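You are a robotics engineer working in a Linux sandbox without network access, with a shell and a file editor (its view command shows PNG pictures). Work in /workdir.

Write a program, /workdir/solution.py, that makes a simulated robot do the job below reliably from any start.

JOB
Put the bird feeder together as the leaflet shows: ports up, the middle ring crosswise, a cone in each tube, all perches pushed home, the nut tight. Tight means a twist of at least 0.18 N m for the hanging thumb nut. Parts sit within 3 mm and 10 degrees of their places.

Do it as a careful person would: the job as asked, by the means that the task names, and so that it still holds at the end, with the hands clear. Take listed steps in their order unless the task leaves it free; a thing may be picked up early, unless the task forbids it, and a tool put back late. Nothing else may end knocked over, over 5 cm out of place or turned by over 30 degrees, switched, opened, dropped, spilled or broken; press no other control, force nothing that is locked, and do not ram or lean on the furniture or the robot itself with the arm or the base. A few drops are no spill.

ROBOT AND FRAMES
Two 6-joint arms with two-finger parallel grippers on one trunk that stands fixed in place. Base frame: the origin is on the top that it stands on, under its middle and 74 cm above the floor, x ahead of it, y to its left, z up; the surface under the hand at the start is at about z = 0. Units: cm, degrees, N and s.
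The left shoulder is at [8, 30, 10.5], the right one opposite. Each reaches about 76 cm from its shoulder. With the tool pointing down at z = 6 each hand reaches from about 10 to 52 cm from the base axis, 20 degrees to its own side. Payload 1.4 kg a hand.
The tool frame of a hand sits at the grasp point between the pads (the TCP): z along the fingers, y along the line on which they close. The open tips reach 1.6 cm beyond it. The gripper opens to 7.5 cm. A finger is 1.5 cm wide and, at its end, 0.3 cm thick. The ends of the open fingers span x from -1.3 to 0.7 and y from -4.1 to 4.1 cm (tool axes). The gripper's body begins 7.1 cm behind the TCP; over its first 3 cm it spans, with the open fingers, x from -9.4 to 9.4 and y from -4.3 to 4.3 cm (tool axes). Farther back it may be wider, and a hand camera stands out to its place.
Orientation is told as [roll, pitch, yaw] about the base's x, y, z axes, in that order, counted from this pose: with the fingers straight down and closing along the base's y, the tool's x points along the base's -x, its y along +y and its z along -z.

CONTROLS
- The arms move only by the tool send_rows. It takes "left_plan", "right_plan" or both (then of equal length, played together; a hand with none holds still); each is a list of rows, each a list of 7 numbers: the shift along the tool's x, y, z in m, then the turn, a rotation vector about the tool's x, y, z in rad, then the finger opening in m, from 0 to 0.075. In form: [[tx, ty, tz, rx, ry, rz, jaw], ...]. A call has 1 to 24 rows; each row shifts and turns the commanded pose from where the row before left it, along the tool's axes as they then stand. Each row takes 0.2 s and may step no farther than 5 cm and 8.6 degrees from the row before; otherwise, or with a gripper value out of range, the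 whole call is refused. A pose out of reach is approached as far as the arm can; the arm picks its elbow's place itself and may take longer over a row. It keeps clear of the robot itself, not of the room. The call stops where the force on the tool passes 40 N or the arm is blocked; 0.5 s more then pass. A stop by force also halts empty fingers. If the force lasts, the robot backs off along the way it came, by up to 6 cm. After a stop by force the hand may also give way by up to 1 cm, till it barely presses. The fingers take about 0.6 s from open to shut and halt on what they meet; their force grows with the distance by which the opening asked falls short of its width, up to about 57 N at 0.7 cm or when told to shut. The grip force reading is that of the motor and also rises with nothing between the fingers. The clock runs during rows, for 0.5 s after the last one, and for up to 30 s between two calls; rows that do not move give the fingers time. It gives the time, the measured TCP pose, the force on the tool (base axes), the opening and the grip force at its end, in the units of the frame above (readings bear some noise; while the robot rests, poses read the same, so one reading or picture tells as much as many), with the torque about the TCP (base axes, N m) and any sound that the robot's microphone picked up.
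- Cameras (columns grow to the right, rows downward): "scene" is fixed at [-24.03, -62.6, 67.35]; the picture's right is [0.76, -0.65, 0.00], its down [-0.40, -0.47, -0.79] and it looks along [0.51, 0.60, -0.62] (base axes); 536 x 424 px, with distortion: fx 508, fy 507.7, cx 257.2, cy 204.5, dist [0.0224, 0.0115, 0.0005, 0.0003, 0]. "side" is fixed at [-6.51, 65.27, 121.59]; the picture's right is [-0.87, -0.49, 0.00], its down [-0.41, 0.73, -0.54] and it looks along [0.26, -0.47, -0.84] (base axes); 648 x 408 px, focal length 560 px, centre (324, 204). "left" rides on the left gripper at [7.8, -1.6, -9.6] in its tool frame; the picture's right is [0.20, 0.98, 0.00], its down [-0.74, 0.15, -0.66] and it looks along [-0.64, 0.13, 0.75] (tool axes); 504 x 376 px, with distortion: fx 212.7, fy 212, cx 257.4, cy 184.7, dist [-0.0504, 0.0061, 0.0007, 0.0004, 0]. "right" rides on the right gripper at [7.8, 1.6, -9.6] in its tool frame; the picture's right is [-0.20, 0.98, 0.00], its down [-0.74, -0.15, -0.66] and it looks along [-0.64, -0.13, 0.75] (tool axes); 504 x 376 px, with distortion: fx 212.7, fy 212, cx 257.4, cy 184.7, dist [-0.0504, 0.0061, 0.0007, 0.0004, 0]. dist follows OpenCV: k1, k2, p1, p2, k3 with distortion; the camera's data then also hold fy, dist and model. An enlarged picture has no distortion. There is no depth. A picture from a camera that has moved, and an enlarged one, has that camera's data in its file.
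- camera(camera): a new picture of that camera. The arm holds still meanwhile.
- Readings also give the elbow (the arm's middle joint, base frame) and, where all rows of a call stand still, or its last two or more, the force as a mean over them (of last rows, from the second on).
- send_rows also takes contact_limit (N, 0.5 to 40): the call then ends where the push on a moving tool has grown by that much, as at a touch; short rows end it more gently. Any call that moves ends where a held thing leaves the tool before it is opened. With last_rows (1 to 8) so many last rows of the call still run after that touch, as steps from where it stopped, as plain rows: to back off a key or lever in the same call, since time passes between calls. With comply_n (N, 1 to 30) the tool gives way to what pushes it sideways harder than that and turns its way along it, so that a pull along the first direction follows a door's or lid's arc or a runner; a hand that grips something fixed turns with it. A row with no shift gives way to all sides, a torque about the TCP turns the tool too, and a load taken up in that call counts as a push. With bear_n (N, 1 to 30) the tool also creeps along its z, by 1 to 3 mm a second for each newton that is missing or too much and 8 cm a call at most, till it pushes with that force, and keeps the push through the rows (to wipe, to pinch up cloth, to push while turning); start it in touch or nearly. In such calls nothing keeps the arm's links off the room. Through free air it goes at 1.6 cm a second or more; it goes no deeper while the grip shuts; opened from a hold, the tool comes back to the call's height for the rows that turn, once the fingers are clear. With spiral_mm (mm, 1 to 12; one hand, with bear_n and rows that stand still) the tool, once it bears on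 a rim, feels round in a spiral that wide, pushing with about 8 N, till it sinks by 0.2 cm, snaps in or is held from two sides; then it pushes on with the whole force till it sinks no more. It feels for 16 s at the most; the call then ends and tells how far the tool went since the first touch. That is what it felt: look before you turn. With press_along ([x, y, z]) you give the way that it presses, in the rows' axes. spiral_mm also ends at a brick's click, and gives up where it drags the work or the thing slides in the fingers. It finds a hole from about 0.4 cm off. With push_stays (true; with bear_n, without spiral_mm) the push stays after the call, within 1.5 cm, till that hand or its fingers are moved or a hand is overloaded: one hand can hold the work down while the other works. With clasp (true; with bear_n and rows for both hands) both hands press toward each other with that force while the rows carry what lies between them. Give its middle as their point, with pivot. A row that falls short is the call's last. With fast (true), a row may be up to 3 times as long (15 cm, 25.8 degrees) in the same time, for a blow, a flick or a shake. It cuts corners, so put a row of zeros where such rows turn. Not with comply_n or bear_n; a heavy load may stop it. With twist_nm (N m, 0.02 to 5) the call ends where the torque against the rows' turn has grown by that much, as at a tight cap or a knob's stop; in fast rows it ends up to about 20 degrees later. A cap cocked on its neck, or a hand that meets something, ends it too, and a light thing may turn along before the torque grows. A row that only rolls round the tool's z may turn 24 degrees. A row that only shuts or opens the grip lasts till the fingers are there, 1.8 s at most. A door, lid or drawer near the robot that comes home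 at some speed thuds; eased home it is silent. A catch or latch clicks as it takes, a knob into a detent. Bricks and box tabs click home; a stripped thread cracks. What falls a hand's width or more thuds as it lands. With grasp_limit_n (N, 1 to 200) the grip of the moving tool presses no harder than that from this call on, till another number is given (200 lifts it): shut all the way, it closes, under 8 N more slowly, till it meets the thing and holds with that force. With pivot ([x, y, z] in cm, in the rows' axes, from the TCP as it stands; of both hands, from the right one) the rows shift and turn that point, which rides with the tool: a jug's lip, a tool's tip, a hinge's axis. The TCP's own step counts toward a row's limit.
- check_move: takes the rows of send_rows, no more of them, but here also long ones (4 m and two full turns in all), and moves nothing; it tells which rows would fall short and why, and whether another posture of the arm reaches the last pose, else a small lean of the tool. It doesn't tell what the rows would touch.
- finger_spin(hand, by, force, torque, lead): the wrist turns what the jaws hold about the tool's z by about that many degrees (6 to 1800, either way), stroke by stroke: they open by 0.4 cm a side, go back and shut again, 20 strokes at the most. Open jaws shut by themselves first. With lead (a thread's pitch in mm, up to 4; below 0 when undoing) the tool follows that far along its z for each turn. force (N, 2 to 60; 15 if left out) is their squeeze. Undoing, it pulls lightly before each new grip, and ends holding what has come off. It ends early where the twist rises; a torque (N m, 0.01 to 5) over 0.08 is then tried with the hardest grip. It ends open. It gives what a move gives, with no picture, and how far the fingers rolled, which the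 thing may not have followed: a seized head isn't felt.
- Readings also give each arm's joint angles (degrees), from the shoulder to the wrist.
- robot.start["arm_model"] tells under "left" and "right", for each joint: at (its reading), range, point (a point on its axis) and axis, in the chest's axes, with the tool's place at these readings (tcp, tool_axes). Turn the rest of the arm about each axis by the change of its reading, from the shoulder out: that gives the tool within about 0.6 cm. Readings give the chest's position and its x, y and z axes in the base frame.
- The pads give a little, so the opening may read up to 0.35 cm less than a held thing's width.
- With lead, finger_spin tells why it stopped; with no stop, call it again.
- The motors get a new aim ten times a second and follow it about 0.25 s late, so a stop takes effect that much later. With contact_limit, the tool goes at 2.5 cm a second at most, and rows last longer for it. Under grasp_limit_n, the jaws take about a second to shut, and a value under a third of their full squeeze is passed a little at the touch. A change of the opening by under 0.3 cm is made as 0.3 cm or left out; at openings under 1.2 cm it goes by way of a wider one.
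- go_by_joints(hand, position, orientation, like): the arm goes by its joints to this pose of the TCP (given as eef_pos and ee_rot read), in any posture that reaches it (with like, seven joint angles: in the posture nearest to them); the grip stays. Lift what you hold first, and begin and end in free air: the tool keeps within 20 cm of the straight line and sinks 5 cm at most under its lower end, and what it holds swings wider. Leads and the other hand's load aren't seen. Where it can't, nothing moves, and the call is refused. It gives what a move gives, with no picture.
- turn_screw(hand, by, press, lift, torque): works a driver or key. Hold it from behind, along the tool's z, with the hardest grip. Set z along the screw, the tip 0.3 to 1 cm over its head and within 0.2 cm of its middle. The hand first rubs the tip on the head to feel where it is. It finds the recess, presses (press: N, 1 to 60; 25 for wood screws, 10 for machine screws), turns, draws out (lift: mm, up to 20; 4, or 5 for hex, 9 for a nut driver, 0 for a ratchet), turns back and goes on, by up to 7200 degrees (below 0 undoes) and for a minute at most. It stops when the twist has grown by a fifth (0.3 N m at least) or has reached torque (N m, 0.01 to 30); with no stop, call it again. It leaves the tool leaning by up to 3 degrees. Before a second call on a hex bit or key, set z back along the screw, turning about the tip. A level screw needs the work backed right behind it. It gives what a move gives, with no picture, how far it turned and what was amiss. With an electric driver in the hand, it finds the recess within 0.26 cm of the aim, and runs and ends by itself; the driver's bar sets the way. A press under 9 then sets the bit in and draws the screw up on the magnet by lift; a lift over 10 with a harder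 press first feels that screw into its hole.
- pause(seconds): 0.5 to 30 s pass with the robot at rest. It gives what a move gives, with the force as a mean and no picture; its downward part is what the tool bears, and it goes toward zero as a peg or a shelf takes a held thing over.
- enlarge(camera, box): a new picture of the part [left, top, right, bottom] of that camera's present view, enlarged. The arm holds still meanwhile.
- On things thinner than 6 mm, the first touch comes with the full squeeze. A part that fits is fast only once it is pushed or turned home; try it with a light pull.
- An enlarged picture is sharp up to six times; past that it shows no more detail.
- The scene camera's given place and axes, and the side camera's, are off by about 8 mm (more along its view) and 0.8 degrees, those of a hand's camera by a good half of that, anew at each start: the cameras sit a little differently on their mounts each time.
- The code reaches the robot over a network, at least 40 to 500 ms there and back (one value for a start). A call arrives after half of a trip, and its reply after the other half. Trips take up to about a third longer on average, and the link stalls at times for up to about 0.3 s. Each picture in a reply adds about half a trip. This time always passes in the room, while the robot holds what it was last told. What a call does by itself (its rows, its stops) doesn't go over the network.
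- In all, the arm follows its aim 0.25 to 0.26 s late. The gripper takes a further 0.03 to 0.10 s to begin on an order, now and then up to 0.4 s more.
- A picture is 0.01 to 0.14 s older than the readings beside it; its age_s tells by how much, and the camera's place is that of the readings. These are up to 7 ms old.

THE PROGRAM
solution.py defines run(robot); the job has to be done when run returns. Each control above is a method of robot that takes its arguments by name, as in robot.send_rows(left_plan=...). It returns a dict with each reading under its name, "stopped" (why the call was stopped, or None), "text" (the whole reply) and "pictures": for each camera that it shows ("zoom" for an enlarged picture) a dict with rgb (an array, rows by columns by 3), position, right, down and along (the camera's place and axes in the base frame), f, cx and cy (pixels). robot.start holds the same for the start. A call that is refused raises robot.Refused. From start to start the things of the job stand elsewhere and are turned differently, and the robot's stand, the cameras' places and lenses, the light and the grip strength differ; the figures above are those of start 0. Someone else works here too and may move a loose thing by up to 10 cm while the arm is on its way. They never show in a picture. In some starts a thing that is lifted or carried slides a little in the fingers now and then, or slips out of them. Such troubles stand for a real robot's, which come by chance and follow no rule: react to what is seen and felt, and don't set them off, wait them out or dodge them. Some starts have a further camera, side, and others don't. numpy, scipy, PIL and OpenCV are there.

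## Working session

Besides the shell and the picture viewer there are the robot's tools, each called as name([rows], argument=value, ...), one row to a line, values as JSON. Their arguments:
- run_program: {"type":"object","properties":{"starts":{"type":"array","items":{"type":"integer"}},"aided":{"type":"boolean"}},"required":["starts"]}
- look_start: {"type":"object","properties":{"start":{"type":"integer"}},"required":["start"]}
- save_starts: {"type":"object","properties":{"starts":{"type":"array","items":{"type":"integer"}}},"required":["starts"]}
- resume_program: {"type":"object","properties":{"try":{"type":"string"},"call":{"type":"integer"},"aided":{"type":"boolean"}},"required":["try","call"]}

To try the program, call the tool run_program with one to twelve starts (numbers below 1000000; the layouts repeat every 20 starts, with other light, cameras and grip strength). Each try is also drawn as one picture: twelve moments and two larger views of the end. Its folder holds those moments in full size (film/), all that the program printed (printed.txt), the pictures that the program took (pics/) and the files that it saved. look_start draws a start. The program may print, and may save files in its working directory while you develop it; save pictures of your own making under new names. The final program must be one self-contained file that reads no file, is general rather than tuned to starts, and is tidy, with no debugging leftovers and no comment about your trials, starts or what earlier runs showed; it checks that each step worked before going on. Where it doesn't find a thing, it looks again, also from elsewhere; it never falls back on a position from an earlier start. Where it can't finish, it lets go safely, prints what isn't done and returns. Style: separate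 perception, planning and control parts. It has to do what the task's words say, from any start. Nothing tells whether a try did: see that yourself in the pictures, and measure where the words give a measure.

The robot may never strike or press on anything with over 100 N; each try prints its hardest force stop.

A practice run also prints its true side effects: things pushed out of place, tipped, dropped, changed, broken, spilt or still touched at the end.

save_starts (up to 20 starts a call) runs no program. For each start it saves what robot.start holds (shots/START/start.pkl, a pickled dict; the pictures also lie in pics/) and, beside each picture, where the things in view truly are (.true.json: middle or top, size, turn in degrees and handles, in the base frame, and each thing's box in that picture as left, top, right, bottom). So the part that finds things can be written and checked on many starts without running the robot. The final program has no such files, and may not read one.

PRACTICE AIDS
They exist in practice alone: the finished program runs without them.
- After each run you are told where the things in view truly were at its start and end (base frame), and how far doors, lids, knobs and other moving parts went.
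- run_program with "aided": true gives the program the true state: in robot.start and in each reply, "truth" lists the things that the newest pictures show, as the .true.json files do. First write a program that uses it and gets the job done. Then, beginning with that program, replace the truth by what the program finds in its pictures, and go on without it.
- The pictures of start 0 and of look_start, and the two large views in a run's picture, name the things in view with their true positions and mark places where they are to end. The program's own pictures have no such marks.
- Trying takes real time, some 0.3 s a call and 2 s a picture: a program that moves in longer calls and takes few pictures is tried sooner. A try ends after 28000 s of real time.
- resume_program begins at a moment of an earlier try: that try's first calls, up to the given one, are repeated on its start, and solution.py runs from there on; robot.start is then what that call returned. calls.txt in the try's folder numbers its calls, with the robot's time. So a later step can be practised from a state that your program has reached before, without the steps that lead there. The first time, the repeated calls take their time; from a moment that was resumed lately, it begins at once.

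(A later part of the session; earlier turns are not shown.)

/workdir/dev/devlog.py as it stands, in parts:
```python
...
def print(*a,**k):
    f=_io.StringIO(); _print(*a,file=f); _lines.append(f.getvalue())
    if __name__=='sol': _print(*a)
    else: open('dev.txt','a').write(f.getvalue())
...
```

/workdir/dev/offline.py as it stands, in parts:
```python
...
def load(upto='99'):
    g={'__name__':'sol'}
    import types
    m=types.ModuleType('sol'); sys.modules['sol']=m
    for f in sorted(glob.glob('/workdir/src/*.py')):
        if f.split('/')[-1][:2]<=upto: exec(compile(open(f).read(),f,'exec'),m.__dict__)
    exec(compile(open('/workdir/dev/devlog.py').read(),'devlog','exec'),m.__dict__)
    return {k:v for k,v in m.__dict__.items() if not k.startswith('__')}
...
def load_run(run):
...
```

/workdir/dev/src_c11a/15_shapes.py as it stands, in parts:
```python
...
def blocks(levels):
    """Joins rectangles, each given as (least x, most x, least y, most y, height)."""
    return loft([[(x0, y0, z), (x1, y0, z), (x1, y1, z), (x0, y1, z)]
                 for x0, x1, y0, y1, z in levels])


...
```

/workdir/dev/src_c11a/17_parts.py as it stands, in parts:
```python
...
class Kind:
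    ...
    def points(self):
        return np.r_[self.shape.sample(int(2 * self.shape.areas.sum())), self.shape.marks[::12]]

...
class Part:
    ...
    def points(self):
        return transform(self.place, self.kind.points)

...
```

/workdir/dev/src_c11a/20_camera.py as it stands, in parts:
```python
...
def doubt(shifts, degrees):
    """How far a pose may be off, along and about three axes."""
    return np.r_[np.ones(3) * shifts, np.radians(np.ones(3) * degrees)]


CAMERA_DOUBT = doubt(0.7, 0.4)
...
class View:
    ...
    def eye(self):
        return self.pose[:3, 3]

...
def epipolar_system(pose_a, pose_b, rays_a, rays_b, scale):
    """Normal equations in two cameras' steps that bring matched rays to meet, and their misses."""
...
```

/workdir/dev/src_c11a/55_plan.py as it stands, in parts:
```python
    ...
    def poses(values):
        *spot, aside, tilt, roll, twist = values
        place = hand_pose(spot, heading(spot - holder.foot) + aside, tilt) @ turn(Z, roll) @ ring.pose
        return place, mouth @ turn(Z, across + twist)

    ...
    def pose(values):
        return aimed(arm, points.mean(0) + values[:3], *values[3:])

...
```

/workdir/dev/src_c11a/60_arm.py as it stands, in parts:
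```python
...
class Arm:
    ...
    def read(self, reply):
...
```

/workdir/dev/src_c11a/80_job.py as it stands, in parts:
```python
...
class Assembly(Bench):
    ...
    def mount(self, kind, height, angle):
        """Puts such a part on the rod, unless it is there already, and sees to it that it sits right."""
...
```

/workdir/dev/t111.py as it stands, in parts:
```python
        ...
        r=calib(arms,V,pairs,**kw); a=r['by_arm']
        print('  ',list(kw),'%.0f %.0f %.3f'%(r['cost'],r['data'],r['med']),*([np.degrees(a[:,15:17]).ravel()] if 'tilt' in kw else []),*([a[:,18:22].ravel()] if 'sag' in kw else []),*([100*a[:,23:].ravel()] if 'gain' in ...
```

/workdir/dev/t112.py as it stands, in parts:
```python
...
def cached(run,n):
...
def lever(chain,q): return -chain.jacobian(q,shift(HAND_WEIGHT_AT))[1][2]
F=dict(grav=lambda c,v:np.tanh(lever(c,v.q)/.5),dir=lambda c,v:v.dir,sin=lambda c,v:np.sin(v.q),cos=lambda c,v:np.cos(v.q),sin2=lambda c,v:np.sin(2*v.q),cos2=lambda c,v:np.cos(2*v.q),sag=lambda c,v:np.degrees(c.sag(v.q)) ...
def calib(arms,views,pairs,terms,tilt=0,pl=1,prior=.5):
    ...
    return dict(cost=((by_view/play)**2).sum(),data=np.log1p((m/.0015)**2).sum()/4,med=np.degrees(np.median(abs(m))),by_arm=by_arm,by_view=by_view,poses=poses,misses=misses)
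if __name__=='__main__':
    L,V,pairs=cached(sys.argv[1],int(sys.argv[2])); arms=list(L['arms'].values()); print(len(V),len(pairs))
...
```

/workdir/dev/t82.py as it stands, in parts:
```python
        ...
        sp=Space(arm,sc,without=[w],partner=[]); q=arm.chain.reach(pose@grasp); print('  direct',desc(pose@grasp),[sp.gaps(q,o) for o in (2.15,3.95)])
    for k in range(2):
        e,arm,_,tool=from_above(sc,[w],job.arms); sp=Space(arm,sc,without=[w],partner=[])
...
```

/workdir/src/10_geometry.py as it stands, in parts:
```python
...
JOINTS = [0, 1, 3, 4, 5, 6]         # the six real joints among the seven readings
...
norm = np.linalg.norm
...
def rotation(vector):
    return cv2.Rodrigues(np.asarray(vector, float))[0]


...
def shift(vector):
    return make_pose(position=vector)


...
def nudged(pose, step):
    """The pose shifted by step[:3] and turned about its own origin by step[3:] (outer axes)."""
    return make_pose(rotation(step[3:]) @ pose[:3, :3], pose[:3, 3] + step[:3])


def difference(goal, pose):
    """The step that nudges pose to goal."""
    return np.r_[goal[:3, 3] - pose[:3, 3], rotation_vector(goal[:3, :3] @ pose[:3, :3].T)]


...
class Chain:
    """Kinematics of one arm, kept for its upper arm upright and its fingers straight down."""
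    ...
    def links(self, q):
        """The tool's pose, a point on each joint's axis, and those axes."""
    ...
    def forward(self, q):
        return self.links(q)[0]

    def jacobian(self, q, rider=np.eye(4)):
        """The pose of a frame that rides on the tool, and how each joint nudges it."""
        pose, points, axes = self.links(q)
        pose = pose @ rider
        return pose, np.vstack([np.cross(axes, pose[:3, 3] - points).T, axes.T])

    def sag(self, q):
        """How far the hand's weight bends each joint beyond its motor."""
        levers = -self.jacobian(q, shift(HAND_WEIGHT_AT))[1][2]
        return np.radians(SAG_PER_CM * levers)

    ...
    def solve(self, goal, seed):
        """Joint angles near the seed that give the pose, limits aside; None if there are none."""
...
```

```bash
cd /workdir/dev && cat > t113.py <<'E'
from offline import *
for s in range(20):
    st=pickle.load(open(f'/workdir/shots/{s}/start.pkl','rb'))
    for h in ('left','right'):
        c=Chain(st['arm_model'][h],st['chest position']); f=c.points[0]
        v=np.r_[(c.points[1:]-f).ravel(),c.tool[:3,3]-f,np.degrees(c.axes.ravel()),np.degrees(c.tool[:3,:3].ravel())]
        if s==0 and h=='left': ref=v
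        print(s,h[0],f,np.abs(v-ref)[:18].max().round(2),np.abs(v-ref)[18:].max().round(2),st['pictures'][h].get('model'),st[h+'_joint angles'])
E
python3 t113.py
```

```text
0 l [ 6.   29.99  6.4 ] 0.0 0.0 radial [0.3, 24.7, 0.0, 74.8, 80.2, 89.6, 0.5]
0 r [  6.   -30.01   6.4 ] 0.01 114.59 radial [0.2, 24.8, 0.0, 72.8, 82.6, 89.8, 0.4]
1 l [ 6.   30.01  6.41] 0.01 0.01 radial [0.3, 24.9, 0.0, 72.5, 82.6, 89.8, 0.5]
1 r [  6.   -29.99   6.41] 0.01 114.59 radial [-48.5, 3.6, 0.0, 99.5, 76.8, 90.5, -48.2]
2 l [ 6.   30.    6.41] 0.01 0.01 radial [0.3, 24.9, 0.0, 72.5, 82.5, 89.8, 0.5]
2 r [  6.   -30.     6.41] 0.01 114.59 radial [-49.3, 3.4, 0.0, 99.7, 76.7, 90.5, -48.9]
3 l [ 6.01 30.01  6.41] 0.01 0.01 radial [0.2, 24.9, 0.0, 72.5, 82.4, 89.7, 0.4]
3 r [  6.01 -29.99   6.41] 0.01 114.59 radial [0.2, 24.9, 0.0, 72.8, 82.1, 89.7, 0.5]
4 l [ 6.01 29.99  6.42] 0.01 0.01 radial [0.2, 24.6, 0.0, 75.7, 79.3, 89.7, 0.5]
4 r [  6.01 -30.01   6.42] 0.01 114.59 radial [0.2, 24.8, 0.0, 72.8, 82.6, 89.7, 0.4]
5 l [ 6.02 30.01  6.42] 0.01 0.01 radial [0.2, 25.0, 0.0, 71.8, 83.0, 89.7, 0.5]
5 r [  6.02 -29.99   6.42] 0.01 114.59 radial [0.2, 25.0, 0.0, 72.8, 82.6, 89.7, 0.4]
6 l [ 6.01 29.98  6.42] 0.01 0.02 radial [0.3, 24.6, 0.0, 75.8, 79.2, 89.7, 0.5]
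6 r [  6.01 -30.02   6.42] 0.01 114.59 radial [0.2, 24.8, 0.0, 72.9, 81.9, 89.6, 0.5]
7 l [ 6.   29.99  6.4 ] 0.01 0.01 radial [0.3, 24.6, 0.0, 76.2, 78.7, 89.7, 0.5]
7 r [  6.   -30.01   6.4 ] 0.01 114.59 radial [0.2, 24.8, 0.0, 72.9, 81.8, 89.8, 0.6]
8 l [ 6.   30.01  6.39] 0.01 0.01 radial [0.3, 24.8, 0.0, 72.7, 82.7, 89.7, 0.5]
8 r [  6.   -29.99   6.39] 0.01 114.59 radial [0.2, 24.8, 0.0, 72.8, 82.0, 89.7, 0.5]
9 l [ 6.01 29.99  6.4 ] 0.01 0.01 radial [0.2, 24.8, 0.0, 72.7, 82.3, 89.7, 0.5]
9 r [  6.01 -30.01   6.4 ] 0.01 114.59 radial [-47.6, 3.8, 0.0, 99.3, 76.7, 90.4, -47.3]
10 l [ 6.   29.99  6.41] 0.01 0.01 radial [0.3, 24.9, 0.0, 72.6, 82.6, 89.7, 0.4]
10 r [  6.   -30.01   6.41] 0.01 114.59 radial [0.2, 24.8, 0.0, 72.9, 82.3, 89.7, 0.5]
11 l [ 6.   30.01  6.41] 0.01 0.01 radial [0.3, 24.9, 0.0, 72.4, 82.5, 89.8, 0.5]
11 r [  6.   -29.99   6.41] 0.01 114.59 radial [0.2, 24.8, 0.0, 72.8, 82.2, 89.7, 0.3]
12 l [ 6.02 29.99  6.39] 0.01 0.0 radial [0.3, 24.9, 0.0, 72.6, 82.8, 89.7, 0.6]
12 r [  6.02 -30.01   6.39] 0.01 114.59 radial [0.2, 24.8, 0.0, 72.8, 81.8, 89.7, 0.5]
13 l [ 6.   30.    6.41] 0.01 0.02 radial [-59.0, 1.2, 0.0, 103.4, 75.3, 90.4, -58.8]
13 r [  6.   -30.     6.41] 0.01 114.59 radial [0.2, 24.9, 0.0, 72.7, 82.1, 89.6, -0.3]
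14 l [ 5.99 30.01  6.4 ] 0.01 0.01 radial [0.3, 24.9, 0.0, 72.5, 82.9, 89.7, 0.5]
14 r [  5.99 -29.99   6.4 ] 0.01 114.59 radial [0.2, 24.8, 0.0, 72.8, 82.3, 89.8, 0.5]
15 l [ 5.99 30.    6.41] 0.01 0.01 radial [0.2, 24.9, 0.0, 72.6, 82.3, 89.7, 0.5]
15 r [  5.99 -30.     6.41] 0.01 114.59 radial [0.2, 24.8, 0.0, 72.9, 82.2, 89.7, 0.5]
16 l [ 6.01 29.99  6.42] 0.01 0.01 radial [0.2, 25.0, 0.0, 72.4, 82.5, 89.7, 0.5]
16 r [  6.01 -30.01   6.42] 0.01 114.59 radial [0.2, 24.9, 0.0, 72.8, 82.1, 89.7, 0.5]
17 l [ 6.   30.    6.43] 0.01 0.01 radial [0.2, 24.6, 0.0, 75.2, 79.9, 89.7, 0.5]
17 r [  6.   -30.     6.43] 0.02 114.59 radial [0.2, 24.9, 0.0, 72.8, 82.0, 89.8, 0.4]
18 l [ 6.   29.99  6.41] 0.01 0.01 radial [0.2, 24.9, 0.0, 72.3, 82.7, 89.8, 0.5]
18 r [  6.   -30.01   6.41] 0.01 114.59 radial [0.2, 24.9, 0.0, 72.7, 82.6, 89.8, 0.7]
19 l [ 6.01 30.03  6.39] 0.01 0.02 radial [0.3, 24.9, 0.0, 72.5, 82.3, 89.8, 0.5]
19 r [  6.01 -29.97   6.39] 0.01 114.59 radial [0.2, 24.8, 0.0, 72.8, 82.2, 89.8, 0.5]
```

```bash
cd /workdir/dev && cat > t114.py <<'E'
"linearised tests of calibration models"
from t112 import *
def prep(run,n):
    f=f'/tmp/lin_{run}_{n}.pkl'
    L,V,pairs=cached(run,n); arms=list(L['arms'].values())
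    if not os.path.exists(f):
        r=calib(arms,V,pairs,[],pl=6); poses=r['poses']
        C,sl=np.zeros((6*len(V),)*2),np.zeros(6*len(V))
        for i,j,rays in pairs:
            b,p,m=epipolar_system(poses[i],poses[j],*rays,.0015); q=np.r_[6*i:6*i+6,6*j:6*j+6]
            if np.median(abs(m))<.002: C[np.ix_(q,q)]+=b; sl[q]+=p
        pickle.dump((r,C,sl),open(f,'wb'))
    return (V,arms,*pickle.load(open(f,'rb')))
def frames(c,q):
    M=np.eye(3); out=[M]
    for i,a in enumerate(q-c.zero): M=M@rotation(c.axes[i]*a); out.append(M)
    return out
def test(V,arms,r,C,sl,terms):
    play=np.radians([0.1,0.05,0.05,0.05,0.1,0.1]); blocks=[]
    for i,v in enumerate(V):
        k=[a.name for a in arms].index(v.hand); a=r['by_arm'][k]; c=arms[k].motors; mount=nudged(arms[k].mount,a[6:12])
        q=v.q+a[:6]+c.sag(v.q)+r['by_view'][i]; pose,bj=c.jacobian(q,mount); R=frames(c,q); pts=c.links(q)[1]
        cols=[bj,np.kron(np.eye(2),pose[:3,:3]@mount[:3,:3].T),np.eye(6,3)]; sd=[np.radians([2,1,1,4,4,4]),CAMERA_DOUBT,[1.5,1.5,.4]]
        for t in terms:
            if t in F: cols.append(bj*F[t](c,v)*np.pi/180); sd.append([.7]*6)
            elif t[0]=='t': j=int(t[1]); cols.append(np.vstack([R[j],np.zeros((3,3))])); sd.append([.5]*3)
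            elif t[0]=='r': j=int(t[1]); cols.append(np.vstack([np.cross(R[j].T,pose[:3,3]-pts[min(j,5)]).T,R[j]])*np.pi/180); sd.append([1.5]*3)
        blocks.append((k,np.hstack(cols),bj))
    sd=np.concatenate(sd); N=len(sd); st=np.r_[sd,sd,np.tile(play,len(V))]**-2
    cr=np.zeros((len(V),6,len(st)))
    for i,(k,b,bj) in enumerate(blocks): cr[i,:,N*k:N*k+N]=b; cr[i,:,2*N+6*i:][:,:6]=bj
    cr=cr.reshape(-1,len(st)); x0=np.r_[r['by_arm'][0,:15],np.zeros(N-15),r['by_arm'][1,:15],np.zeros(N-15),r['by_view'].ravel()]
    H=cr.T@C@cr; g=cr.T@sl; d=-np.linalg.solve(H+np.diag(st),g+st*x0); x=x0+d
    bv=x[2*N:].reshape(-1,6); h=np.array([b[0] for b in blocks])
    print(terms,'total %.0f'%(d@H@d+2*g@d+st@x**2),'play l/r %.0f %.0f'%tuple(((bv[h==k]/play)**2).sum() for k in(0,1)),x[15:N],x[N+15:2*N])
    return x,bv
if __name__=='__main__':
    P=prep(sys.argv[1],int(sys.argv[2]))
    for terms in [[]]+[[a+str(j)] for a in 'tr' for j in range(7)]+[['t1','t2','t3','t4','t5'],['r0','r1','r2','r3','r4','r5','r6'],['sin','cos'],['grav','dir','sag']]: test(*P,terms)
E
time python3 t114.py 036_start125 82
```

```text
[] total 1087 play l/r 72 757 [] []
['t0'] total 1085 play l/r 72 756 [-0.04  0.03 -0.29] [ 0.04 -0.03  0.29]
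['t1'] total 1036 play l/r 69 713 [-0.02 -0.03 -0.24] [-0.02 -0.19  0.24]
['t2'] total 1031 play l/r 68 705 [ 0.08 -0.03  0.02] [ 0.1  -0.19 -0.09]
['t3'] total 1035 play l/r 69 710 [-0.04 -0.03  0.07] [ 0.07 -0.2   0.  ]
['t4'] total 1016 play l/r 69 687 [ 0.03 -0.03  0.11] [ 0.15 -0.2  -0.18]
['t5'] total 1034 play l/r 71 709 [ 0.02 -0.03 -0.04] [ 0.12 -0.17 -0.24]
['t6'] total 1087 play l/r 72 757 [ 0.01 -0.05 -0.04] [ 0.18 -0.07 -0.23]
['r0'] total 1023 play l/r 67 760 [ 0.96 -6.06  1.1 ] [ 0.96 -5.71  1.2 ]
['r1'] total 877 play l/r 77 539 [0.01 0.   1.54] [-1.09  0.    9.5 ]
['r2'] total 1009 play l/r 72 689 [-0.07 -0.23 -0.12] [-0.43 -0.17  0.43]
['r3'] total 889 play l/r 72 572 [-0.1  -0.02 -0.06] [-1.13 -0.51  0.03]
['r4'] total 919 play l/r 74 585 [-0.04  0.45 -0.02] [0.06 0.47 0.75]
['r5'] total 955 play l/r 71 616 [0.61 0.11 0.19] [ 2.39 -0.63 -0.23]
['r6'] total 1086 play l/r 72 757 [ 0.14 -0.02  0.2 ] [-0.45 -0.09 -0.21]
['t1', 't2', 't3', 't4', 't5'] total 984 play l/r 68 659 [ 0.02 -0.   -0.24  0.05 -0.    0.01 -0.04 -0.    0.03  0.02 -0.    0.09  0.02 -0.02 -0.05] [-0.32 -0.04  0.24  0.05 -0.04 -0.04  0.03 -0.04 -0.01  0.15 -0.04 -0.27  0.15 -0.08 -0.2 ]
['r0', 'r1', 'r2', 'r3', 'r4', 'r5', 'r6'] total 620 play l/r 60 403 [ 0.75 -6.1   0.91 -0.11  0.12  1.2  -0.06 -0.2  -0.05 -0.16 -0.06  0.07 -0.05  0.21 -0.18  0.35  0.08  0.18  0.14 -0.01  0.18] [ 0.5  -5.52  0.74 -0.96 -0.05  1.16 -0.32 -0.46  0.03 -0.14 -0.46  0.28  0.05  0.18  0.38  1.4  -0.54 -0.22 -0.46 -0.04 -0.22]
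['sin', 'cos'] total 766 play l/r 65 482 [-0.12 -0.01 -0.01  0.01  0.11 -0.07 -0.05  0.04  0.01  0.23  0.23  0.03] [-0.1   0.05 -0.26  0.55 -1.33  0.03 -1.41  1.68  0.1  -0.03 -0.05 -0.11]
['grav', 'dir', 'sag'] total 871 play l/r 41 577 [ 0.    0.06 -0.06  0.08  0.15  0.1  -0.04  0.    0.01 -0.01 -0.05 -0.04  0.    0.02 -0.31  0.21 -0.39  0.  ] [ 0.    0.   -0.18  0.19 -0.17 -0.26 -0.06  0.02 -0.    0.04 -0.1  -0.09  0.    0.68  0.95 -3.56  1.87  0.  ]
real	0m6.931s
user	0m10.232s
sys	0m0.088s
```

```bash
cd /workdir/dev && cat > t115.py <<'E'
"pose reading against joint readings"
from offline import *
for run in sys.argv[1:]:
    L=load_run(run)
    for h,a in L['arms'].items():
        D=np.array([difference(m['told'],a.motors.forward(np.radians(m['d'][h+'_joint angles'])[JOINTS]))/doubt(1,1) for m in L['moves'] if m['h']==h][:400])
        print(run,h[0],D.mean(0),D.std(0))
E
python3 t115.py 036_start125 029_start105 036_start129 036_start123 036_start124 036_start133 030_start118
```

```text
036_start125 l [-0.01  0.    0.01 -0.   -0.    0.  ] [0.02 0.02 0.03 0.05 0.05 0.05]
036_start125 r [-0.01 -0.    0.01  0.    0.   -0.  ] [0.02 0.02 0.03 0.05 0.05 0.05]
029_start105 l [ 0.01 -0.    0.    0.    0.   -0.01] [0.02 0.02 0.02 0.05 0.05 0.05]
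029_start105 r [ 0.01 -0.    0.    0.   -0.01 -0.  ] [0.02 0.02 0.03 0.05 0.05 0.05]
036_start129 l [-0.01 -0.01 -0.   -0.   -0.   -0.01] [0.02 0.02 0.03 0.05 0.05 0.05]
036_start129 r [-0.01 -0.   -0.01 -0.   -0.01 -0.01] [0.02 0.02 0.03 0.05 0.05 0.05]
036_start123 l [-0.   -0.01  0.01 -0.    0.01 -0.  ] [0.02 0.02 0.03 0.05 0.05 0.05]
036_start123 r [-0.   -0.01  0.01 -0.01  0.   -0.01] [0.02 0.02 0.03 0.05 0.05 0.05]
036_start124 l [ 0.    0.01  0.01 -0.    0.    0.  ] [0.02 0.02 0.03 0.05 0.05 0.05]
036_start124 r [ 0.    0.01  0.01  0.01 -0.   -0.  ] [0.02 0.02 0.03 0.05 0.05 0.05]
036_start133 l [ 0.01 -0.01 -0.02 -0.   -0.   -0.  ] [0.02 0.02 0.03 0.04 0.05 0.05]
036_start133 r [ 0.01 -0.01 -0.02 -0.01 -0.    0.01] [0.02 0.02 0.03 0.05 0.05 0.05]
030_start118 l [-0.   -0.01  0.01  0.    0.01 -0.  ] [0.02 0.02 0.03 0.05 0.05 0.05]
030_start118 r [ 0.   -0.01  0.02 -0.   -0.01  0.01] [0.02 0.02 0.03 0.05 0.05 0.05]
```

```bash
cd /workdir/dev && cat > t116.py <<'E'
from t114 import *
P=prep(sys.argv[1],int(sys.argv[2])); V,arms,r,C,sl=P
import io,contextlib
def total(terms):
    f=io.StringIO()
    with contextlib.redirect_stdout(f): test(*P,terms)
    s=f.getvalue(); return float(s.split('total ')[1].split()[0]),s.strip()
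cands=[]
for j in range(6):
    for nm,fn in (('s',np.sin),('c',np.cos)):
        F[f'{nm}q{j}']=(lambda c,v,j=j,fn=fn:np.ones(6)*fn(v.q[j])); cands.append(f'{nm}q{j}')
for nm,fn in (('s',np.sin),('c',np.cos)):
    F[f'{nm}p']=(lambda c,v,fn=fn:np.ones(6)*fn(v.q[1:4].sum())); cands.append(nm+'p')
    F[f'{nm}f']=(lambda c,v,fn=fn:np.ones(6)*fn(v.q[1:3].sum())); cands.append(nm+'f')
F['late']=lambda c,v:np.ones(6)*(v.call>200)
cands+=['late','grav','dir','sag']+[a+str(j) for a in 'tr' for j in range(1,6)]
have=[]
for _ in range(3):
    res=sorted((total(have+[c]),c) for c in cands if c not in have)
    for (t,s),c in res[:4]: print(s[:330])
    have.append(res[0][1]); print()
E
python3 t116.py 036_start125 82
```

```text
['cq0'] total 613 play l/r 81 340 [-0.22 -0.1  -0.42  0.04 -0.25 -0.13] [-1.24 -0.56  1.01  0.7  -0.71  0.03]
['cp'] total 628 play l/r 75 316 [ 0.03 -0.27  0.21  0.27  0.91 -0.03] [ 2.61 -0.49 -1.92 -2.43  1.1  -1.62]
['cq1'] total 822 play l/r 70 515 [ 0.16  0.1  -0.12  0.07 -0.17  0.11] [-2.3  -0.09  1.18  1.04 -1.15 -0.65]
['cq4'] total 852 play l/r 68 530 [ 0.15 -0.05 -0.03  0.05  0.18  0.03] [-0.62 -0.24  0.57  0.21  0.15 -0.11]

['cq0', 'sq0'] total 522 play l/r 63 261 [-0.08  0.26 -0.   -0.04  0.2   0.02 -0.15  0.03  0.18 -0.09  0.11 -0.02] [-1.08 -0.21  1.22  0.61 -0.54  0.19 -0.27  0.14  0.37 -0.12 -0.57  0.19]
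['cq0', 'cp'] total 529 play l/r 80 253 [-0.29 -0.2  -0.42  0.03 -0.24 -0.22  0.24 -0.32  0.03  0.24  0.98 -0.27] [-0.73 -0.69  0.68  0.47 -0.33  0.17  1.05 -0.75 -1.21 -1.43  0.77 -0.79]
['cq0', 'dir'] total 537 play l/r 66 286 [-0.32 -0.1  -0.45  0.05 -0.31 -0.11 -0.04 -0.    0.01 -0.02 -0.06 -0.04] [-1.35 -0.48  0.91  0.71 -0.86  0.01 -0.09  0.02 -0.02  0.03 -0.09 -0.08]
['cq0', 'grav'] total 555 play l/r 55 320 [-0.28  0.05 -0.44  0.01 -0.48 -0.28  0.    0.03  0.06  0.12  0.18  0.26] [-1.19 -0.62  1.09  0.71 -0.79  0.06  0.    0.13 -0.53  0.06  0.11 -0.39]

['cq0', 'sq0', 'cp'] total 439 play l/r 60 188 [-0.22  0.13 -0.02 -0.05  0.12 -0.05 -0.08  0.    0.16 -0.09  0.24  0.02 -0.04 -0.33 -0.06  0.03  0.57  0.18] [-0.58 -0.44  0.86  0.4  -0.1   0.24 -0.07  0.24  0.32 -0.06 -0.36  0.31  1.   -1.03 -1.08 -1.22  0.75 -1.35]
['cq0', 'sq0', 'dir'] total 455 play l/r 47 224 [ 0.07  0.31 -0.04  0.01  0.17 -0.07  0.02  0.07  0.18 -0.06  0.09 -0.1  -0.05 -0.    0.02 -0.02 -0.06 -0.05] [-1.05 -0.18  1.14  0.63 -0.72  0.22  0.    0.12  0.3  -0.1  -0.52  0.31 -0.09  0.02 -0.02  0.03 -0.09 -0.08]
['cq0', 'sq0', 'sq1'] total 456 play l/r 63 203 [ 0.19  0.39  0.22  0.03  0.44  0.1  -0.23  0.04  0.23 -0.1  -0.36 -0.02 -0.1  -0.    0.24 -0.22 -0.09 -0.08] [-1.   -0.5   1.48  0.71 -0.82  0.11 -0.04  0.12  0.4  -0.2  -1.09  0.49 -0.06  0.3   0.87 -0.92  0.07 -0.24]
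['cq0', 'sq0', 't1'] total 466 play l/r 67 203 [ 0.07  0.56  0.23  0.07  0.33 -0.01 -0.21 -0.04  0.25 -0.03 -0.52  0.02 -0.19  0.06 -0.12] [-0.92 -0.13  1.41  0.75 -0.58 -0.08 -0.03  0.04  0.43 -0.11 -1.25  0.53 -0.56 -0.04  0.12]
```

```bash
cd /workdir && for d in runs/*_start{5,25,45,65,85,18,38,58,78}; do [ -f $d/dev.txt ] && echo "$(basename $d) $(grep -m1 -A2 '^cal' $d/dev.txt | tr -s ' ' | tr '\n' ' ' | cut -c1-260)"; done; cd dev; python3 - <<'E'
import re
s=open('t114.py').read()
s=s.replace("            elif t[0]=='t':","""            elif t=='w': cols.append(np.vstack([np.cross(np.eye(3),pose[:3,3]-c.forward(q)[:3,3]).T,np.eye(3)])*np.pi/180); sd.append([1.5]*3)
            elif t=='A': cols.append(np.vstack([np.kron(np.eye(3),pose[:3,3]-pts[0]),np.zeros((3,9))])/100); sd.append([1.]*9)
            elif t[0]=='t':""")
open('t114.py','w').write(s)
E
cat > t117.py <<'E'
from t114 import *
P=prep(sys.argv[1],int(sys.argv[2])); V,arms,r,C,sl=P
for terms in (['w'],['A'],['w','A']): test(*P,terms)
x,bv=test(*P,[])
for v,b,i in zip(V,bv,range(99)):
    if v.h=='right': print(v.call,np.degrees(v.q).round(),np.degrees(b),'%.0f'%(C[6*i+3,6*i+3]**.5/100), v.dir.round())
E
python3 t117.py 036_start125 82
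```

```text
018_start5 cal 197 0.04 [0.07 0.05 0.08 0.06 0.12 0.06]   [-0.41 0.36 0.29 -0.94 -0.43 1.44] [-0.05 0.09 0.23] [-0.13 -0.62 -0.02] [ 0.69 0.46 -0.44]   [ 0.78 0.33 0.82 -5.55 -0.26 2.75] [0.15 0.05 0. ] [ 0.02 -0.08 0.03] [-0.69 -0.46 0.44] 
019_start5 cal 199 0.036 [0.07 0.01 0.01 0.01 0.05 0.04]   [ 0.23 0.33 -0.24 -0.13 -0.21 1.46] [-0.09 0.13 0.28] [-0.08 -0.62 -0.02] [ 0.94 0.52 -0.06]   [ 0.27 0.16 0.1 -4.66 -0.64 2.66] [ 0.11 0.05 -0.28] [ 0.03 -0. 0.02] [-0.94 -0.52 0.06] 
021_start5 
022_start25 cal 211 0.046 [0.08 0.05 0.08 0.06 0.17 0.06]   [-1.71 0.07 0.13 -0.62 -0.47 1.7 ] [-0.35 -0.3 -0.56] [-0.07 0.03 0.01] [ 0.02 0.43 -0.48]   [ 2.01 0.4 0.42 -5.13 -0.18 2. ] [ 0.2 0.31 -0.86] [ 0.42 -0.18 0. ] [-0.02 -0.43 0.48] 
026_start65 cal 196 0.04 [0.06 0.02 0.02 0.02 0.06 0.04]   [-0.56 0.18 0.24 -0.68 -0.17 1.6 ] [-0.17 -0.09 -0.02] [ 0.37 -0.01 -0.01] [ 0.6 0.37 -0.16]   [ 0.73 0.25 0.17 -4.86 -0.54 2.35] [-0.02 0.12 0.17] [-0.56 -0.18 0.01] [-0.6 -0.37 0.16] 
027_start85 cal 203 0.043 [0.12 0.06 0.09 0.07 0.09 0.06]   [-1.97 0.33 -0.47 -0.1 -0.41 1.17] [ 0.11 -0.02 0.2 ] [-0.3 -0.28 -0.01] [ 0.02 0.35 -0.51]   [ 2.14 0.7 -0.21 -4.88 -0.16 2.47] [-0.14 -0.59 0.13] [-0.95 -0.37 0.06] [-0.02 -0.35 0.51] 
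026_start78 cal 217 0.037 [0.08 0.04 0.05 0.04 0.06 0.06]   [-1.87 -0.31 -0.02 -1.98 -2.49 0.65] [0.25 0.37 0.19] [-0.14 0.03 -0.03] [-0.07 -0.14 -0.47]   [ 1.28 0.55 -0.35 -3.34 2.29 -4.44] [ 0.42 0.13 -0.76] [-0.49 0.23 -0.05] [0.07 0.14 0.47] 
['w'] total 1046 play l/r 69 721 [ 0.1  -0.1   0.01] [0.23 0.18 0.19]
['A'] total 1017 play l/r 68 689 [ 0.24  0.14 -0.34  0.07 -0.04 -0.37 -0.   -0.   -0.03] [ 0.42  0.07 -0.89 -0.83 -0.23  0.59 -0.33 -0.25 -0.47]
['w', 'A'] total 994 play l/r 64 679 [ 0.13 -0.09  0.24  0.22 -0.4  -0.45  0.5  -0.04 -0.45  0.04  0.07  0.  ] [ 0.24  0.29  0.13  0.48 -0.31 -0.62 -0.51 -0.18  0.57 -0.64 -0.05 -0.61]
[] total 1087 play l/r 72 757 [] []
80 [ -3.   3.  95.  68. 114. -79.] [ 0.15  0.01 -0.03 -0.01 -0.28 -0.07] 19 [-1. -1.  1. -1.  1. -1.]
84 [ 13.  -5.  99.  81.  85. -32.] [0.03 0.02 0.04 0.1  0.21 0.06] 45 [ 1. -1.  1.  1. -1.  1.]
88 [21. -3. 99. 58. 86. -6.] [-0.07  0.05  0.12  0.12  0.12 -0.12] 34 [ 1.  1.  1. -1.  1.  1.]
93 [ -2.  -6. 102.  82.  71.  20.] [ 0.03  0.03  0.08 -0.07  0.12 -0.  ] 37 [-1. -1.  1.  1. -1.  1.]
96 [-18.   1. 101.  81.  58.  38.] [-0.03 -0.05 -0.03 -0.02  0.   -0.1 ] 28 [-1.  1. -1. -1. -1.  1.]
99 [-27.  -9. 106.  82.  67. 103.] [ 0.19 -0.02 -0.04 -0.04 -0.11 -0.13] 5 [-1. -1.  1. -1.  1.  1.]
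104 [  3. -25. 123.  63.  73.  94.] [ 0.03  0.02  0.01 -0.01 -0.07  0.04] 16 [ 1. -1.  1. -1.  1. -1.]
110 [ 29. -49. 123.  78.  81.  55.] [-0.06 -0.13  0.01  0.05 -0.28  0.23] 26 [ 1. -1.  1.  1.  1. -1.]
116 [ 56. -40. 120.  72.  79.  33.] [ 0.    0.13  0.17  0.12 -0.27  0.22] 20 [ 1.  1. -1. -1. -1. -1.]
124 [ 11. -40. 131.  64.  43. -71.] [-0.08  0.02  0.05  0.01  0.24 -0.02] 39 [-1. -1.  1. -1. -1. -1.]
128 [  6. -34. 135.  62.  34. -88.] [-0.22  0.02  0.02 -0.    0.27  0.02] 37 [-1.  1.  1. -1. -1. -1.]
133 [ -16.  -17.  115.   65.   93. -105.] [ 0.15 -0.09 -0.07 -0.05 -0.13 -0.07] 12 [-1.  1. -1.  1.  1. -1.]
137 [ 13. -18. 120.  78. 110. -89.] [-0.03 -0.01 -0.01  0.02 -0.03  0.03] 23 [1. 1. 1. 1. 1. 1.]
141 [  26.  -12.  113.   76.  102. -110.] [-0.1   0.02  0.01  0.01 -0.01  0.08] 18 [ 1.  1. -1. -1. -1. -1.]
153 [103. -60. 131.  58. 135.  39.] [ 1.   -0.32 -0.58 -0.51  0.34 -0.59] 29 [ 1. -1.  1. -1.  1.  1.]
1854 [ 9.  9. 92. 73. 75. 91.] [-0.09  0.03  0.01 -0.01 -0.02  0.04] 23 [ 1. -1.  1. -1. -1.  1.]
1857 [  4.   2. 108.  50.  71.  87.] [ 0.03 -0.03  0.03  0.06 -0.   -0.07] 21 [-1. -1.  1. -1. -1. -1.]
1861 [-17. -12. 112.  79.  71.  37.] [ 0.03  0.   -0.05  0.07  0.03  0.05] 20 [-1. -1.  1.  1. -1. -1.]
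1865 [-47. -17. 118.  78.  77.  57.] [ 0.04  0.   -0.   -0.01 -0.09  0.  ] 3 [-1. -1.  1. -0.  1.  1.]
1869 [-32.   3.  95.  81.  71. 107.] [-0.19  0.02  0.04  0.03  0.12  0.09] 4 [ 1.  1. -1.  1. -1.  1.]
1873 [-22. -12. 114.  77. 112. -52.] [-0.04  0.03  0.    0.    0.01 -0.  ] 7 [ 1. -1.  1. -1.  1. -1.]
1877 [-14.   6.  97.  66. 114. -99.] [ 0.03 -0.01 -0.01 -0.   -0.13  0.02] 15 [ 1.  1. -1. -1.  1. -1.]
1881 [ 23.  -6. 112.  70. 116. -71.] [ 0.09  0.08  0.04  0.06 -0.13 -0.04] 24 [ 1. -1.  1.  1.  1.  1.]
1884 [ 26. -17. 118.  69. 118. -71.] [-0.03  0.07  0.08  0.07 -0.15 -0.03] 28 [ 1. -1.  1.  0.  1.  1.]
1888 [ 31. -22. 111.  78.  80. -91.] [-0.21  0.03  0.06 -0.01  0.03  0.08] 40 [ 1. -1. -1.  1. -1. -1.]
1892 [ 32. -40. 133.  65.  75. -95.] [-0.17 -0.01  0.    0.03  0.02  0.09] 23 [ 1. -1.  1. -1. -1. -1.]
1899 [ 56. -38. 129.  74.  83.  83.] [-0.08  0.15  0.13  0.09 -0.47  0.25] 9 [1. 1. 1. 1. 1. 1.]
1910 [-1. 24. 73. 87. 90. -1.] [-0.08  0.01  0.01  0.02  0.05  0.05] 26 [-1.  1. -1.  1. -1. -1.]
2035 [11. 21. 79. 79. 66. 71.] [-0.18  0.04  0.03  0.01  0.07  0.06] 24 [ 1. -1.  1. -1. -1.  1.]
2039 [14. 11. 97. 57. 65. 67.] [-0.14  0.09  0.06  0.04  0.19 -0.05] 26 [ 1. -1.  1. -1. -1. -1.]
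2044 [ -4. -13. 120.  55.  79. 111.] [-0.01 -0.01 -0.01 -0.    0.01 -0.  ] 5 [-1. -1.  1. -1.  1.  1.]
2048 [-35.  -7. 120.  55.  58.  68.] [ 0.   -0.02 -0.03 -0.02 -0.05 -0.01] 4 [-1.  1.  1. -1. -1. -1.]
2053 [-48. -27. 111.  78.  89. -93.] [ 0.1  -0.15 -0.1  -0.08  0.07 -0.17] 27 [-1. -1. -1.  1.  1. -1.]
2057 [-26. -41. 129.  68.  91. -89.] [ 0.1  -0.08 -0.08 -0.07  0.12 -0.13] 34 [ 1. -1.  1. -1.  1.  1.]
2061 [ 15. -20. 126.  71.  63. -70.] [-0.21  0.01 -0.01 -0.01  0.22  0.06] 26 [ 1.  1. -1.  1. -1.  1.]
2064 [ 12. -16. 118.  83. 104. -85.] [ 0.   -0.01 -0.02 -0.04 -0.1   0.01] 25 [-1.  1. -1.  1.  1. -1.]
2067 [ 13.  -5. 101.  78.  79. -68.] [-0.16  0.01  0.01  0.01  0.25  0.03] 23 [ 1.  1. -1. -1. -1.  1.]
2071 [ -1.  17.  88.  73. 113. -91.] [ 0.09 -0.03 -0.03 -0.02 -0.02 -0.01] 3 [-1.  1. -1. -1.  1. -1.]
2075 [-18.   3. 107.  63. 110. -99.] [ 0.11 -0.03 -0.04 -0.03 -0.17 -0.04] 13 [-1. -1.  1. -1. -1. -1.]
2080 [ 21. -22. 112.  78.  84.  33.] [0.01 0.11 0.13 0.08 0.07 0.05] 20 [ 1. -1.  1.  1. -1.  1.]
2085 [-1. 24. 73. 87. 89. -1.] [-0.06 -0.01 -0.01  0.01 -0.07  0.07] 27 [-1.  1. -1.  1.  1. -1.]
```

```bash
cd /workdir/dev; python3 - <<'E'
s=open('t114.py').read()
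s=s.replace("            elif t=='w':","""            elif t=='d': cols.append(bj@np.linalg.solve(c.jacobian(v.q)[1],np.eye(6,3))); sd.append([1.5]*3)
            elif t=='w':""").replace("x[15:N],x[N+15:2*N])","x[15:N],x[N+15:2*N],'foot',x[12:15],x[N+12:N+15])")
open('t114.py','w').write(s)
E
cat > t117.py <<'E'
from t114 import *
P=prep(sys.argv[1],int(sys.argv[2])); V,arms,r,C,sl=P
for terms in ([],['d'],['d','dir'],['d','dir','grav']): x,_=test(*P,terms); N=(len(x)-6*len(V))//2; print('     ',np.degrees(x[:6]),np.degrees(x[N:N+6]))
E
python3 t117.py 036_start125 82
```

```text
[] total 1087 play l/r 72 757 [] [] foot [-0.4   0.34 -0.46] [ 0.4  -0.34  0.46]
      [-2.43  0.07 -0.37 -0.14 -0.34  1.59] [ 2.74  0.12 -0.01 -4.5  -0.23  1.73]
['d'] total 758 play l/r 107 415 [ 0.09 -0.02 -0.84] [ 1.64  0.68 -0.42] foot [ 0.13  0.69 -0.03] [-0.13 -0.69  0.03]
      [-2.75 -0.08 -0.42 -0.05 -0.17  1.55] [ 3.09 -0.3   0.08 -4.56 -0.36  1.75]
['d', 'dir'] total 691 play l/r 90 373 [-0.28 -0.14 -1.08 -0.03 -0.01  0.02 -0.02 -0.06 -0.05] [ 1.67  0.51 -0.63 -0.03  0.02 -0.    0.03 -0.12 -0.03] foot [ 0.27  0.66 -0.04] [-0.27 -0.66  0.04]
      [-2.89 -0.05 -0.52 -0.   -0.19  1.55] [ 3.18 -0.28  0.06 -4.57 -0.4   1.74]
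['d', 'dir', 'grav'] total 618 play l/r 76 319 [-0.34 -0.38 -0.82 -0.03 -0.    0.02 -0.01 -0.05 -0.04  0.   -0.01 -0.12  0.11  0.13  0.23] [ 1.76  0.94 -0.42 -0.04  0.02 -0.01  0.03 -0.05 -0.02  0.   -0.09  0.02  0.06  0.23 -0.59] foot [ 0.33  1.01 -0.01] [-0.33 -1.01  0.01]
      [-2.93 -0.02 -0.25 -0.24 -0.2   1.53] [ 3.18 -0.18  0.04 -4.67 -0.41  1.72]
```

```bash
cd /workdir/dev; cat > t118.py <<'E'
"calibration with the readings shifted instead of the foot"
from t111 import *
def calib2(arms,views,pairs,dd=1.5,foot=1e-4):
    N=18
    arm_doubt=np.r_[np.radians([2,1,1,4,4,4]),CAMERA_DOUBT,np.ones(3)*dd,np.ones(3)*foot]
    play=np.radians([0.1,0.05,0.05,0.05,0.1,0.1])
    stiffness=np.r_[np.tile(arm_doubt,2),np.tile(play,len(views))]**-2
    values=np.zeros(len(stiffness)); by_arm,by_view=values[:2*N].reshape(-1,N),values[2*N:].reshape(-1,6)
    for scale in np.r_[np.geomspace(0.05,0.0015,12),[0.0015]*12]:
        poses,cr=[],np.zeros((len(views),6,len(values)))
        for i,view in enumerate(views):
            k=[a.name for a in arms].index(view.hand); v=by_arm[k]
            chain,mount=arms[k].motors,nudged(arms[k].mount,v[6:12])
            qm=chain.solve(shift(v[12:15])@chain.forward(view.q),view.q)
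            if qm is None: print('no ik',view.call); qm=view.q
            pose,bj=chain.jacobian(qm+v[:6]+chain.sag(qm)+by_view[i],mount)
            poses.append(shift(v[15:])@pose)
            bm=np.kron(np.eye(2),pose[:3,:3]@mount[:3,:3].T)
            cr[i,:,N*k:N*k+N]=np.c_[bj,bm,bj@np.linalg.solve(chain.jacobian(qm)[1],np.eye(6,3)),np.eye(6,3)]; cr[i,:,2*N+6*i:][:,:6]=bj
        C,sl,misses=np.zeros((6*len(views),)*2),np.zeros(6*len(views)),[]
        for i,j,rays in pairs:
            b,p,m=epipolar_system(poses[i],poses[j],*rays,scale); pl=np.r_[6*i:6*i+6,6*j:6*j+6]; C[np.ix_(pl,pl)]+=b; sl[pl]+=p; misses.append(m)
        cr=cr.reshape(-1,len(values)); values-=np.linalg.solve(cr.T@C@cr+np.diag(stiffness),cr.T@sl+stiffness*values)
    m=np.concatenate(misses)
    return dict(cost=((by_view/play)**2).sum(),data=np.log1p((m/.0015)**2).sum()/4,med=np.degrees(np.median(abs(m))),by_arm=by_arm,by_view=by_view,poses=poses)
if __name__=='__main__':
  for run in sys.argv[1:]:
    L,V,pairs=cached(run); arms=list(L['arms'].values()); print(run,len(V))
    for kw in (dict(dd=1e-4,foot=[1.5,1.5,.4]),dict(),dict(foot=1)):
        r=calib2(arms,V,pairs,**kw); a=r['by_arm']
        print('  ','%.0f %.0f %.3f'%(r['cost'],r['data'],r['med']),*[f'| {np.degrees(v[:6])} d{v[12:15]} f{v[15:]}' for v in a])
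E
python3 t118.py 036_start125 029_start105 036_start129 036_start127 | tr -s ' '
```

```text
036_start125 30
 263 1998 0.039 | [-0.69 0.3 0.23 -0.8 -0.49 1.59] d[ 0. 0. -0.] f[ 0.71 0.51 -0.74] | [ 1.22 0.86 0.53 -5.55 0.15 2.12] d[0. 0. 0.] f[-0.71 -0.51 0.74]
 121 1957 0.037 | [-1.99 -0.16 -0.29 -0.07 -0.07 1.5 ] d[ 2.18 1.63 -0.46] f[ 0. 0. -0.] | [ 2.91 -0.32 1.1 -6.12 -0.48 2.07] d[2.47 0.48 0.19] f[-0. -0. 0.]
 120 1957 0.037 | [-1.35 -0.12 -0.3 -0.09 -0.09 1.49] d[ 1.38 0.76 -0.31] f[ 0.73 0.5 -0.11] | [ 2.28 -0.29 1.12 -6.15 -0.46 2.07] d[2.48 0.56 0.11] f[-0.73 -0.5 0.11]
029_start105 30
 311 1748 0.049 | [-1.62 0.54 -0.14 -0.52 -0.4 1.99] d[ 0. 0. -0.] f[ 0.1 0.48 -0.83] | [ 1.8 0.73 2.53 -7.59 -0.24 2.45] d[0. 0. 0.] f[-0.1 -0.48 0.83]
 175 1697 0.046 | [-2.61 0.6 -0.74 0.08 -0.23 1.97] d[ 0.78 -0.69 -1.18] f[ 0. 0. -0.] | [ 3.04 -0.22 1.79 -6.62 -0.97 2.52] d[ 1.88 -1.57 -0.93] f[-0. -0. 0.]
 174 1697 0.046 | [-2.2 0.61 -0.78 0.12 -0.24 1.96] d[ 0.32 -0.88 -0.86] f[ 0.45 0.12 -0.31] | [ 2.62 -0.21 1.8 -6.65 -0.96 2.52] d[ 1.88 -1.54 -1.19] f[-0.45 -0.12 0.31]
036_start129 31
 63 1772 0.039 | [-0.7 0.22 -0.46 1.43 -1.56 -0.89] d[-0. -0. -0.] f[ 0.65 -0.16 -0.33] | [ 0.55 -0.05 -0.03 -2.56 1.24 -0.98] d[ 0. -0. 0.] f[-0.65 0.16 0.33]
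 53 1770 0.038 | [-2.3 0.21 -0.71 1.69 -1.64 -0.94] d[ 1.05 -1.42 -0.29] f[ 0. -0. -0.] | [ 2.04 -0.49 0.16 -2.85 0.88 -1.13] d[ 1.43 -1.27 -0.09] f[-0. 0. 0.]
 52 1769 0.038 | [-1.59 0.18 -0.69 1.67 -1.6 -0.93] d[ 0.46 -0.89 -0.23] f[ 0.68 -0.4 -0.05] | [ 1.31 -0.51 0.13 -2.84 0.83 -1.14] d[ 1.44 -1.53 -0.13] f[-0.68 0.4 0.05]
036_start127 30
 57 1868 0.038 | [ 0.49 0.63 -0.63 3.28 1.14 2.95] d[ 0. -0. 0.] f[-0.55 0.05 0.22] | [ 0.3 0.39 -0.3 6.44 0.56 -4.08] d[ 0. 0. -0.] f[ 0.55 -0.05 -0.22]
 50 1862 0.038 | [ 0.52 0.53 -0.45 3.11 1.14 2.94] d[ 0.17 0.38 -0.47] f[-0. 0. -0.] | [-0.04 0.87 -0.96 7.09 0.63 -4.08] d[ 1.02 0.55 -0.48] f[ 0. -0. 0.]
 50 1862 0.038 | [ 0.28 0.56 -0.47 3.14 1.11 2.94] d[ 0.33 0.12 -0.35] f[-0.22 0.15 -0.11] | [ 0.2 0.87 -0.94 7.07 0.62 -4.08] d[ 1.01 0.55 -0.6 ] f[ 0.22 -0.15 0.11]
```

```bash
cd /workdir/dev; python3 - <<'E'
s=open('t114.py').read()
s=s.replace("np.tile(play,len(V))]**-2\n    cr=np.zeros((len(V),6,len(st)))","np.concatenate([play*(30 if v.call in LOOSE else 1) for v in V])]**-2\n    cr=np.zeros((len(V),6,len(st)))").replace("def frames","LOOSE=[]\ndef frames").replace("h=np.array([b[0] for b in blocks])","h=np.array([b[0] if v.call not in LOOSE else 9 for b,v in zip(blocks,V)])")
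open('t114.py','w').write(s)
s=open('t116.py').read()
s=s.replace("have=[]","have=[]; LOOSE+=map(int,sys.argv[3:]); print(total([])[1]); cands+=['d','w']").replace("range(3):","range(2):")
s+='''
x,bv=test(*P,[])
for v,b,i in zip(V,bv,range(99)):
    if v.h=='right' and norm(np.degrees(b))>.25: print(v.call,np.degrees(v.q).round(),np.degrees(b),'%.0f'%(C[6*i+3,6*i+3]**.5/100), v.dir.round(),lever(arms[1].motors,v.q).round())
'''
open('t116.py','w').write(s)
E
python3 t116.py 036_start125 82 153 | tr -s ' '
```

```text
[] total 410 play l/r 87 155 [] [] foot [-0.48 0.3 -0.08] [ 0.48 -0.3 0.08]
['sq0'] total 331 play l/r 73 119 [ 0.16 0.08 0.38 -0.03 0.37 0.07] [-0.22 0.17 0.09 -0.01 -0.14 -0.02] foot [-0.46 0.23 -0.08] [ 0.46 -0.23 0.08]
['grav'] total 344 play l/r 69 127 [ 0. 0.05 -0.08 0.12 0.16 0.22] [ 0. -0.02 -0.16 0.02 0.18 -0.32] foot [-0.47 0.3 -0.01] [ 0.47 -0.3 0.01]
['dir'] total 349 play l/r 70 119 [-0.03 -0.01 0.02 -0.02 -0.06 -0.04] [-0.08 0.01 0. 0. -0.1 -0.04] foot [-0.49 0.29 -0.09] [ 0.49 -0.29 0.09]
['cq4'] total 355 play l/r 73 127 [ 0.21 -0.03 -0.07 0.05 0.27 0.04] [ 0.15 -0.15 0.25 -0.27 0.5 0.22] foot [-0.46 0.3 -0.11] [ 0.46 -0.3 0.11]

['sq0', 'dir'] total 277 play l/r 55 92 [ 0.27 0.08 0.38 -0.02 0.39 0.05 -0.05 -0. 0.02 -0.02 -0.06 -0.04] [ 0.01 0.15 0.05 0.02 -0.1 0.07 -0.08 0.01 0. 0. -0.1 -0.05] foot [-0.48 0.22 -0.09] [ 0.48 -0.22 0.09]
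['sq0', 'grav'] total 284 play l/r 54 104 [ 0.21 0.04 0.35 -0.02 0.42 0.22 0. 0. -0.12 0.1 0.15 0.34] [-0.19 0.11 0.05 -0.02 -0.16 0. 0. -0.05 -0.18 0. 0.15 -0.2 ] foot [-0.46 0.25 -0.01] [ 0.46 -0.25 0.01]
['sq0', 'cq4'] total 286 play l/r 59 100 [ 0.23 0.01 0.39 0.11 0.42 0.14 0.26 -0.01 -0.11 0.22 0.28 0.05] [-0.18 0.11 0.05 -0.08 -0.09 0.03 0.06 -0.09 0.2 -0.25 0.37 0.15] foot [-0.43 0.22 -0.07] [ 0.43 -0.22 0.07]
['sq0', 'sag'] total 289 play l/r 62 94 [ 0.07 0.03 0.34 -0.05 0.31 0.04 0. -0.13 -0.2 0.88 1.05 0. ] [-0.17 0.12 0.1 -0.02 -0.27 0.06 0. 0.91 0.04 -0.56 1. 0. ] foot [-0.5 0.24 -0.05] [ 0.5 -0.24 0.05]

[] total 410 play l/r 87 155 [] [] foot [-0.48 0.3 -0.08] [ 0.48 -0.3 0.08]
80 [ -3. 3. 95. 68. 114. -79.] [ 0.15 -0. -0.04 -0.02 -0.21 -0.04] 19 [-1. -1. 1. -1. 1. -1.] [ 0. 29. 27. 2. -1. 0.]
99 [-27. -9. 106. 82. 67. 103.] [ 0.19 -0.03 -0.04 -0.04 -0.11 -0.13] 5 [-1. -1. 1. -1. 1. 1.] [ 0. 21. 25. 0. 1. 0.]
110 [ 29. -49. 123. 78. 81. 55.] [-0.12 -0.17 -0.14 -0.1 -0.23 0.18] 26 [ 1. -1. 1. 1. 1. -1.] [-0. 6. 26. 5. 1. -0.]
116 [ 56. -40. 120. 72. 79. 33.] [ 0.03 0.04 0.02 -0.02 -0.26 0.13] 20 [ 1. 1. -1. -1. -1. -1.] [-0. 10. 27. 4. 1. -0.]
153 [103. -60. 131. 58. 135. 39.] [-0.01 -0.69 -0.58 -1.75 -0.46 -1.99] 29 [ 1. -1. 1. -1. 1. 1.] [-0. 5. 28. 7. -1. -0.]
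1869 [-32. 3. 95. 81. 71. 107.] [-0.19 0.03 0.04 0.04 0.13 0.08] 4 [ 1. 1. -1. 1. -1. 1.] [ 0. 27. 25. 0. 1. 0.]
```

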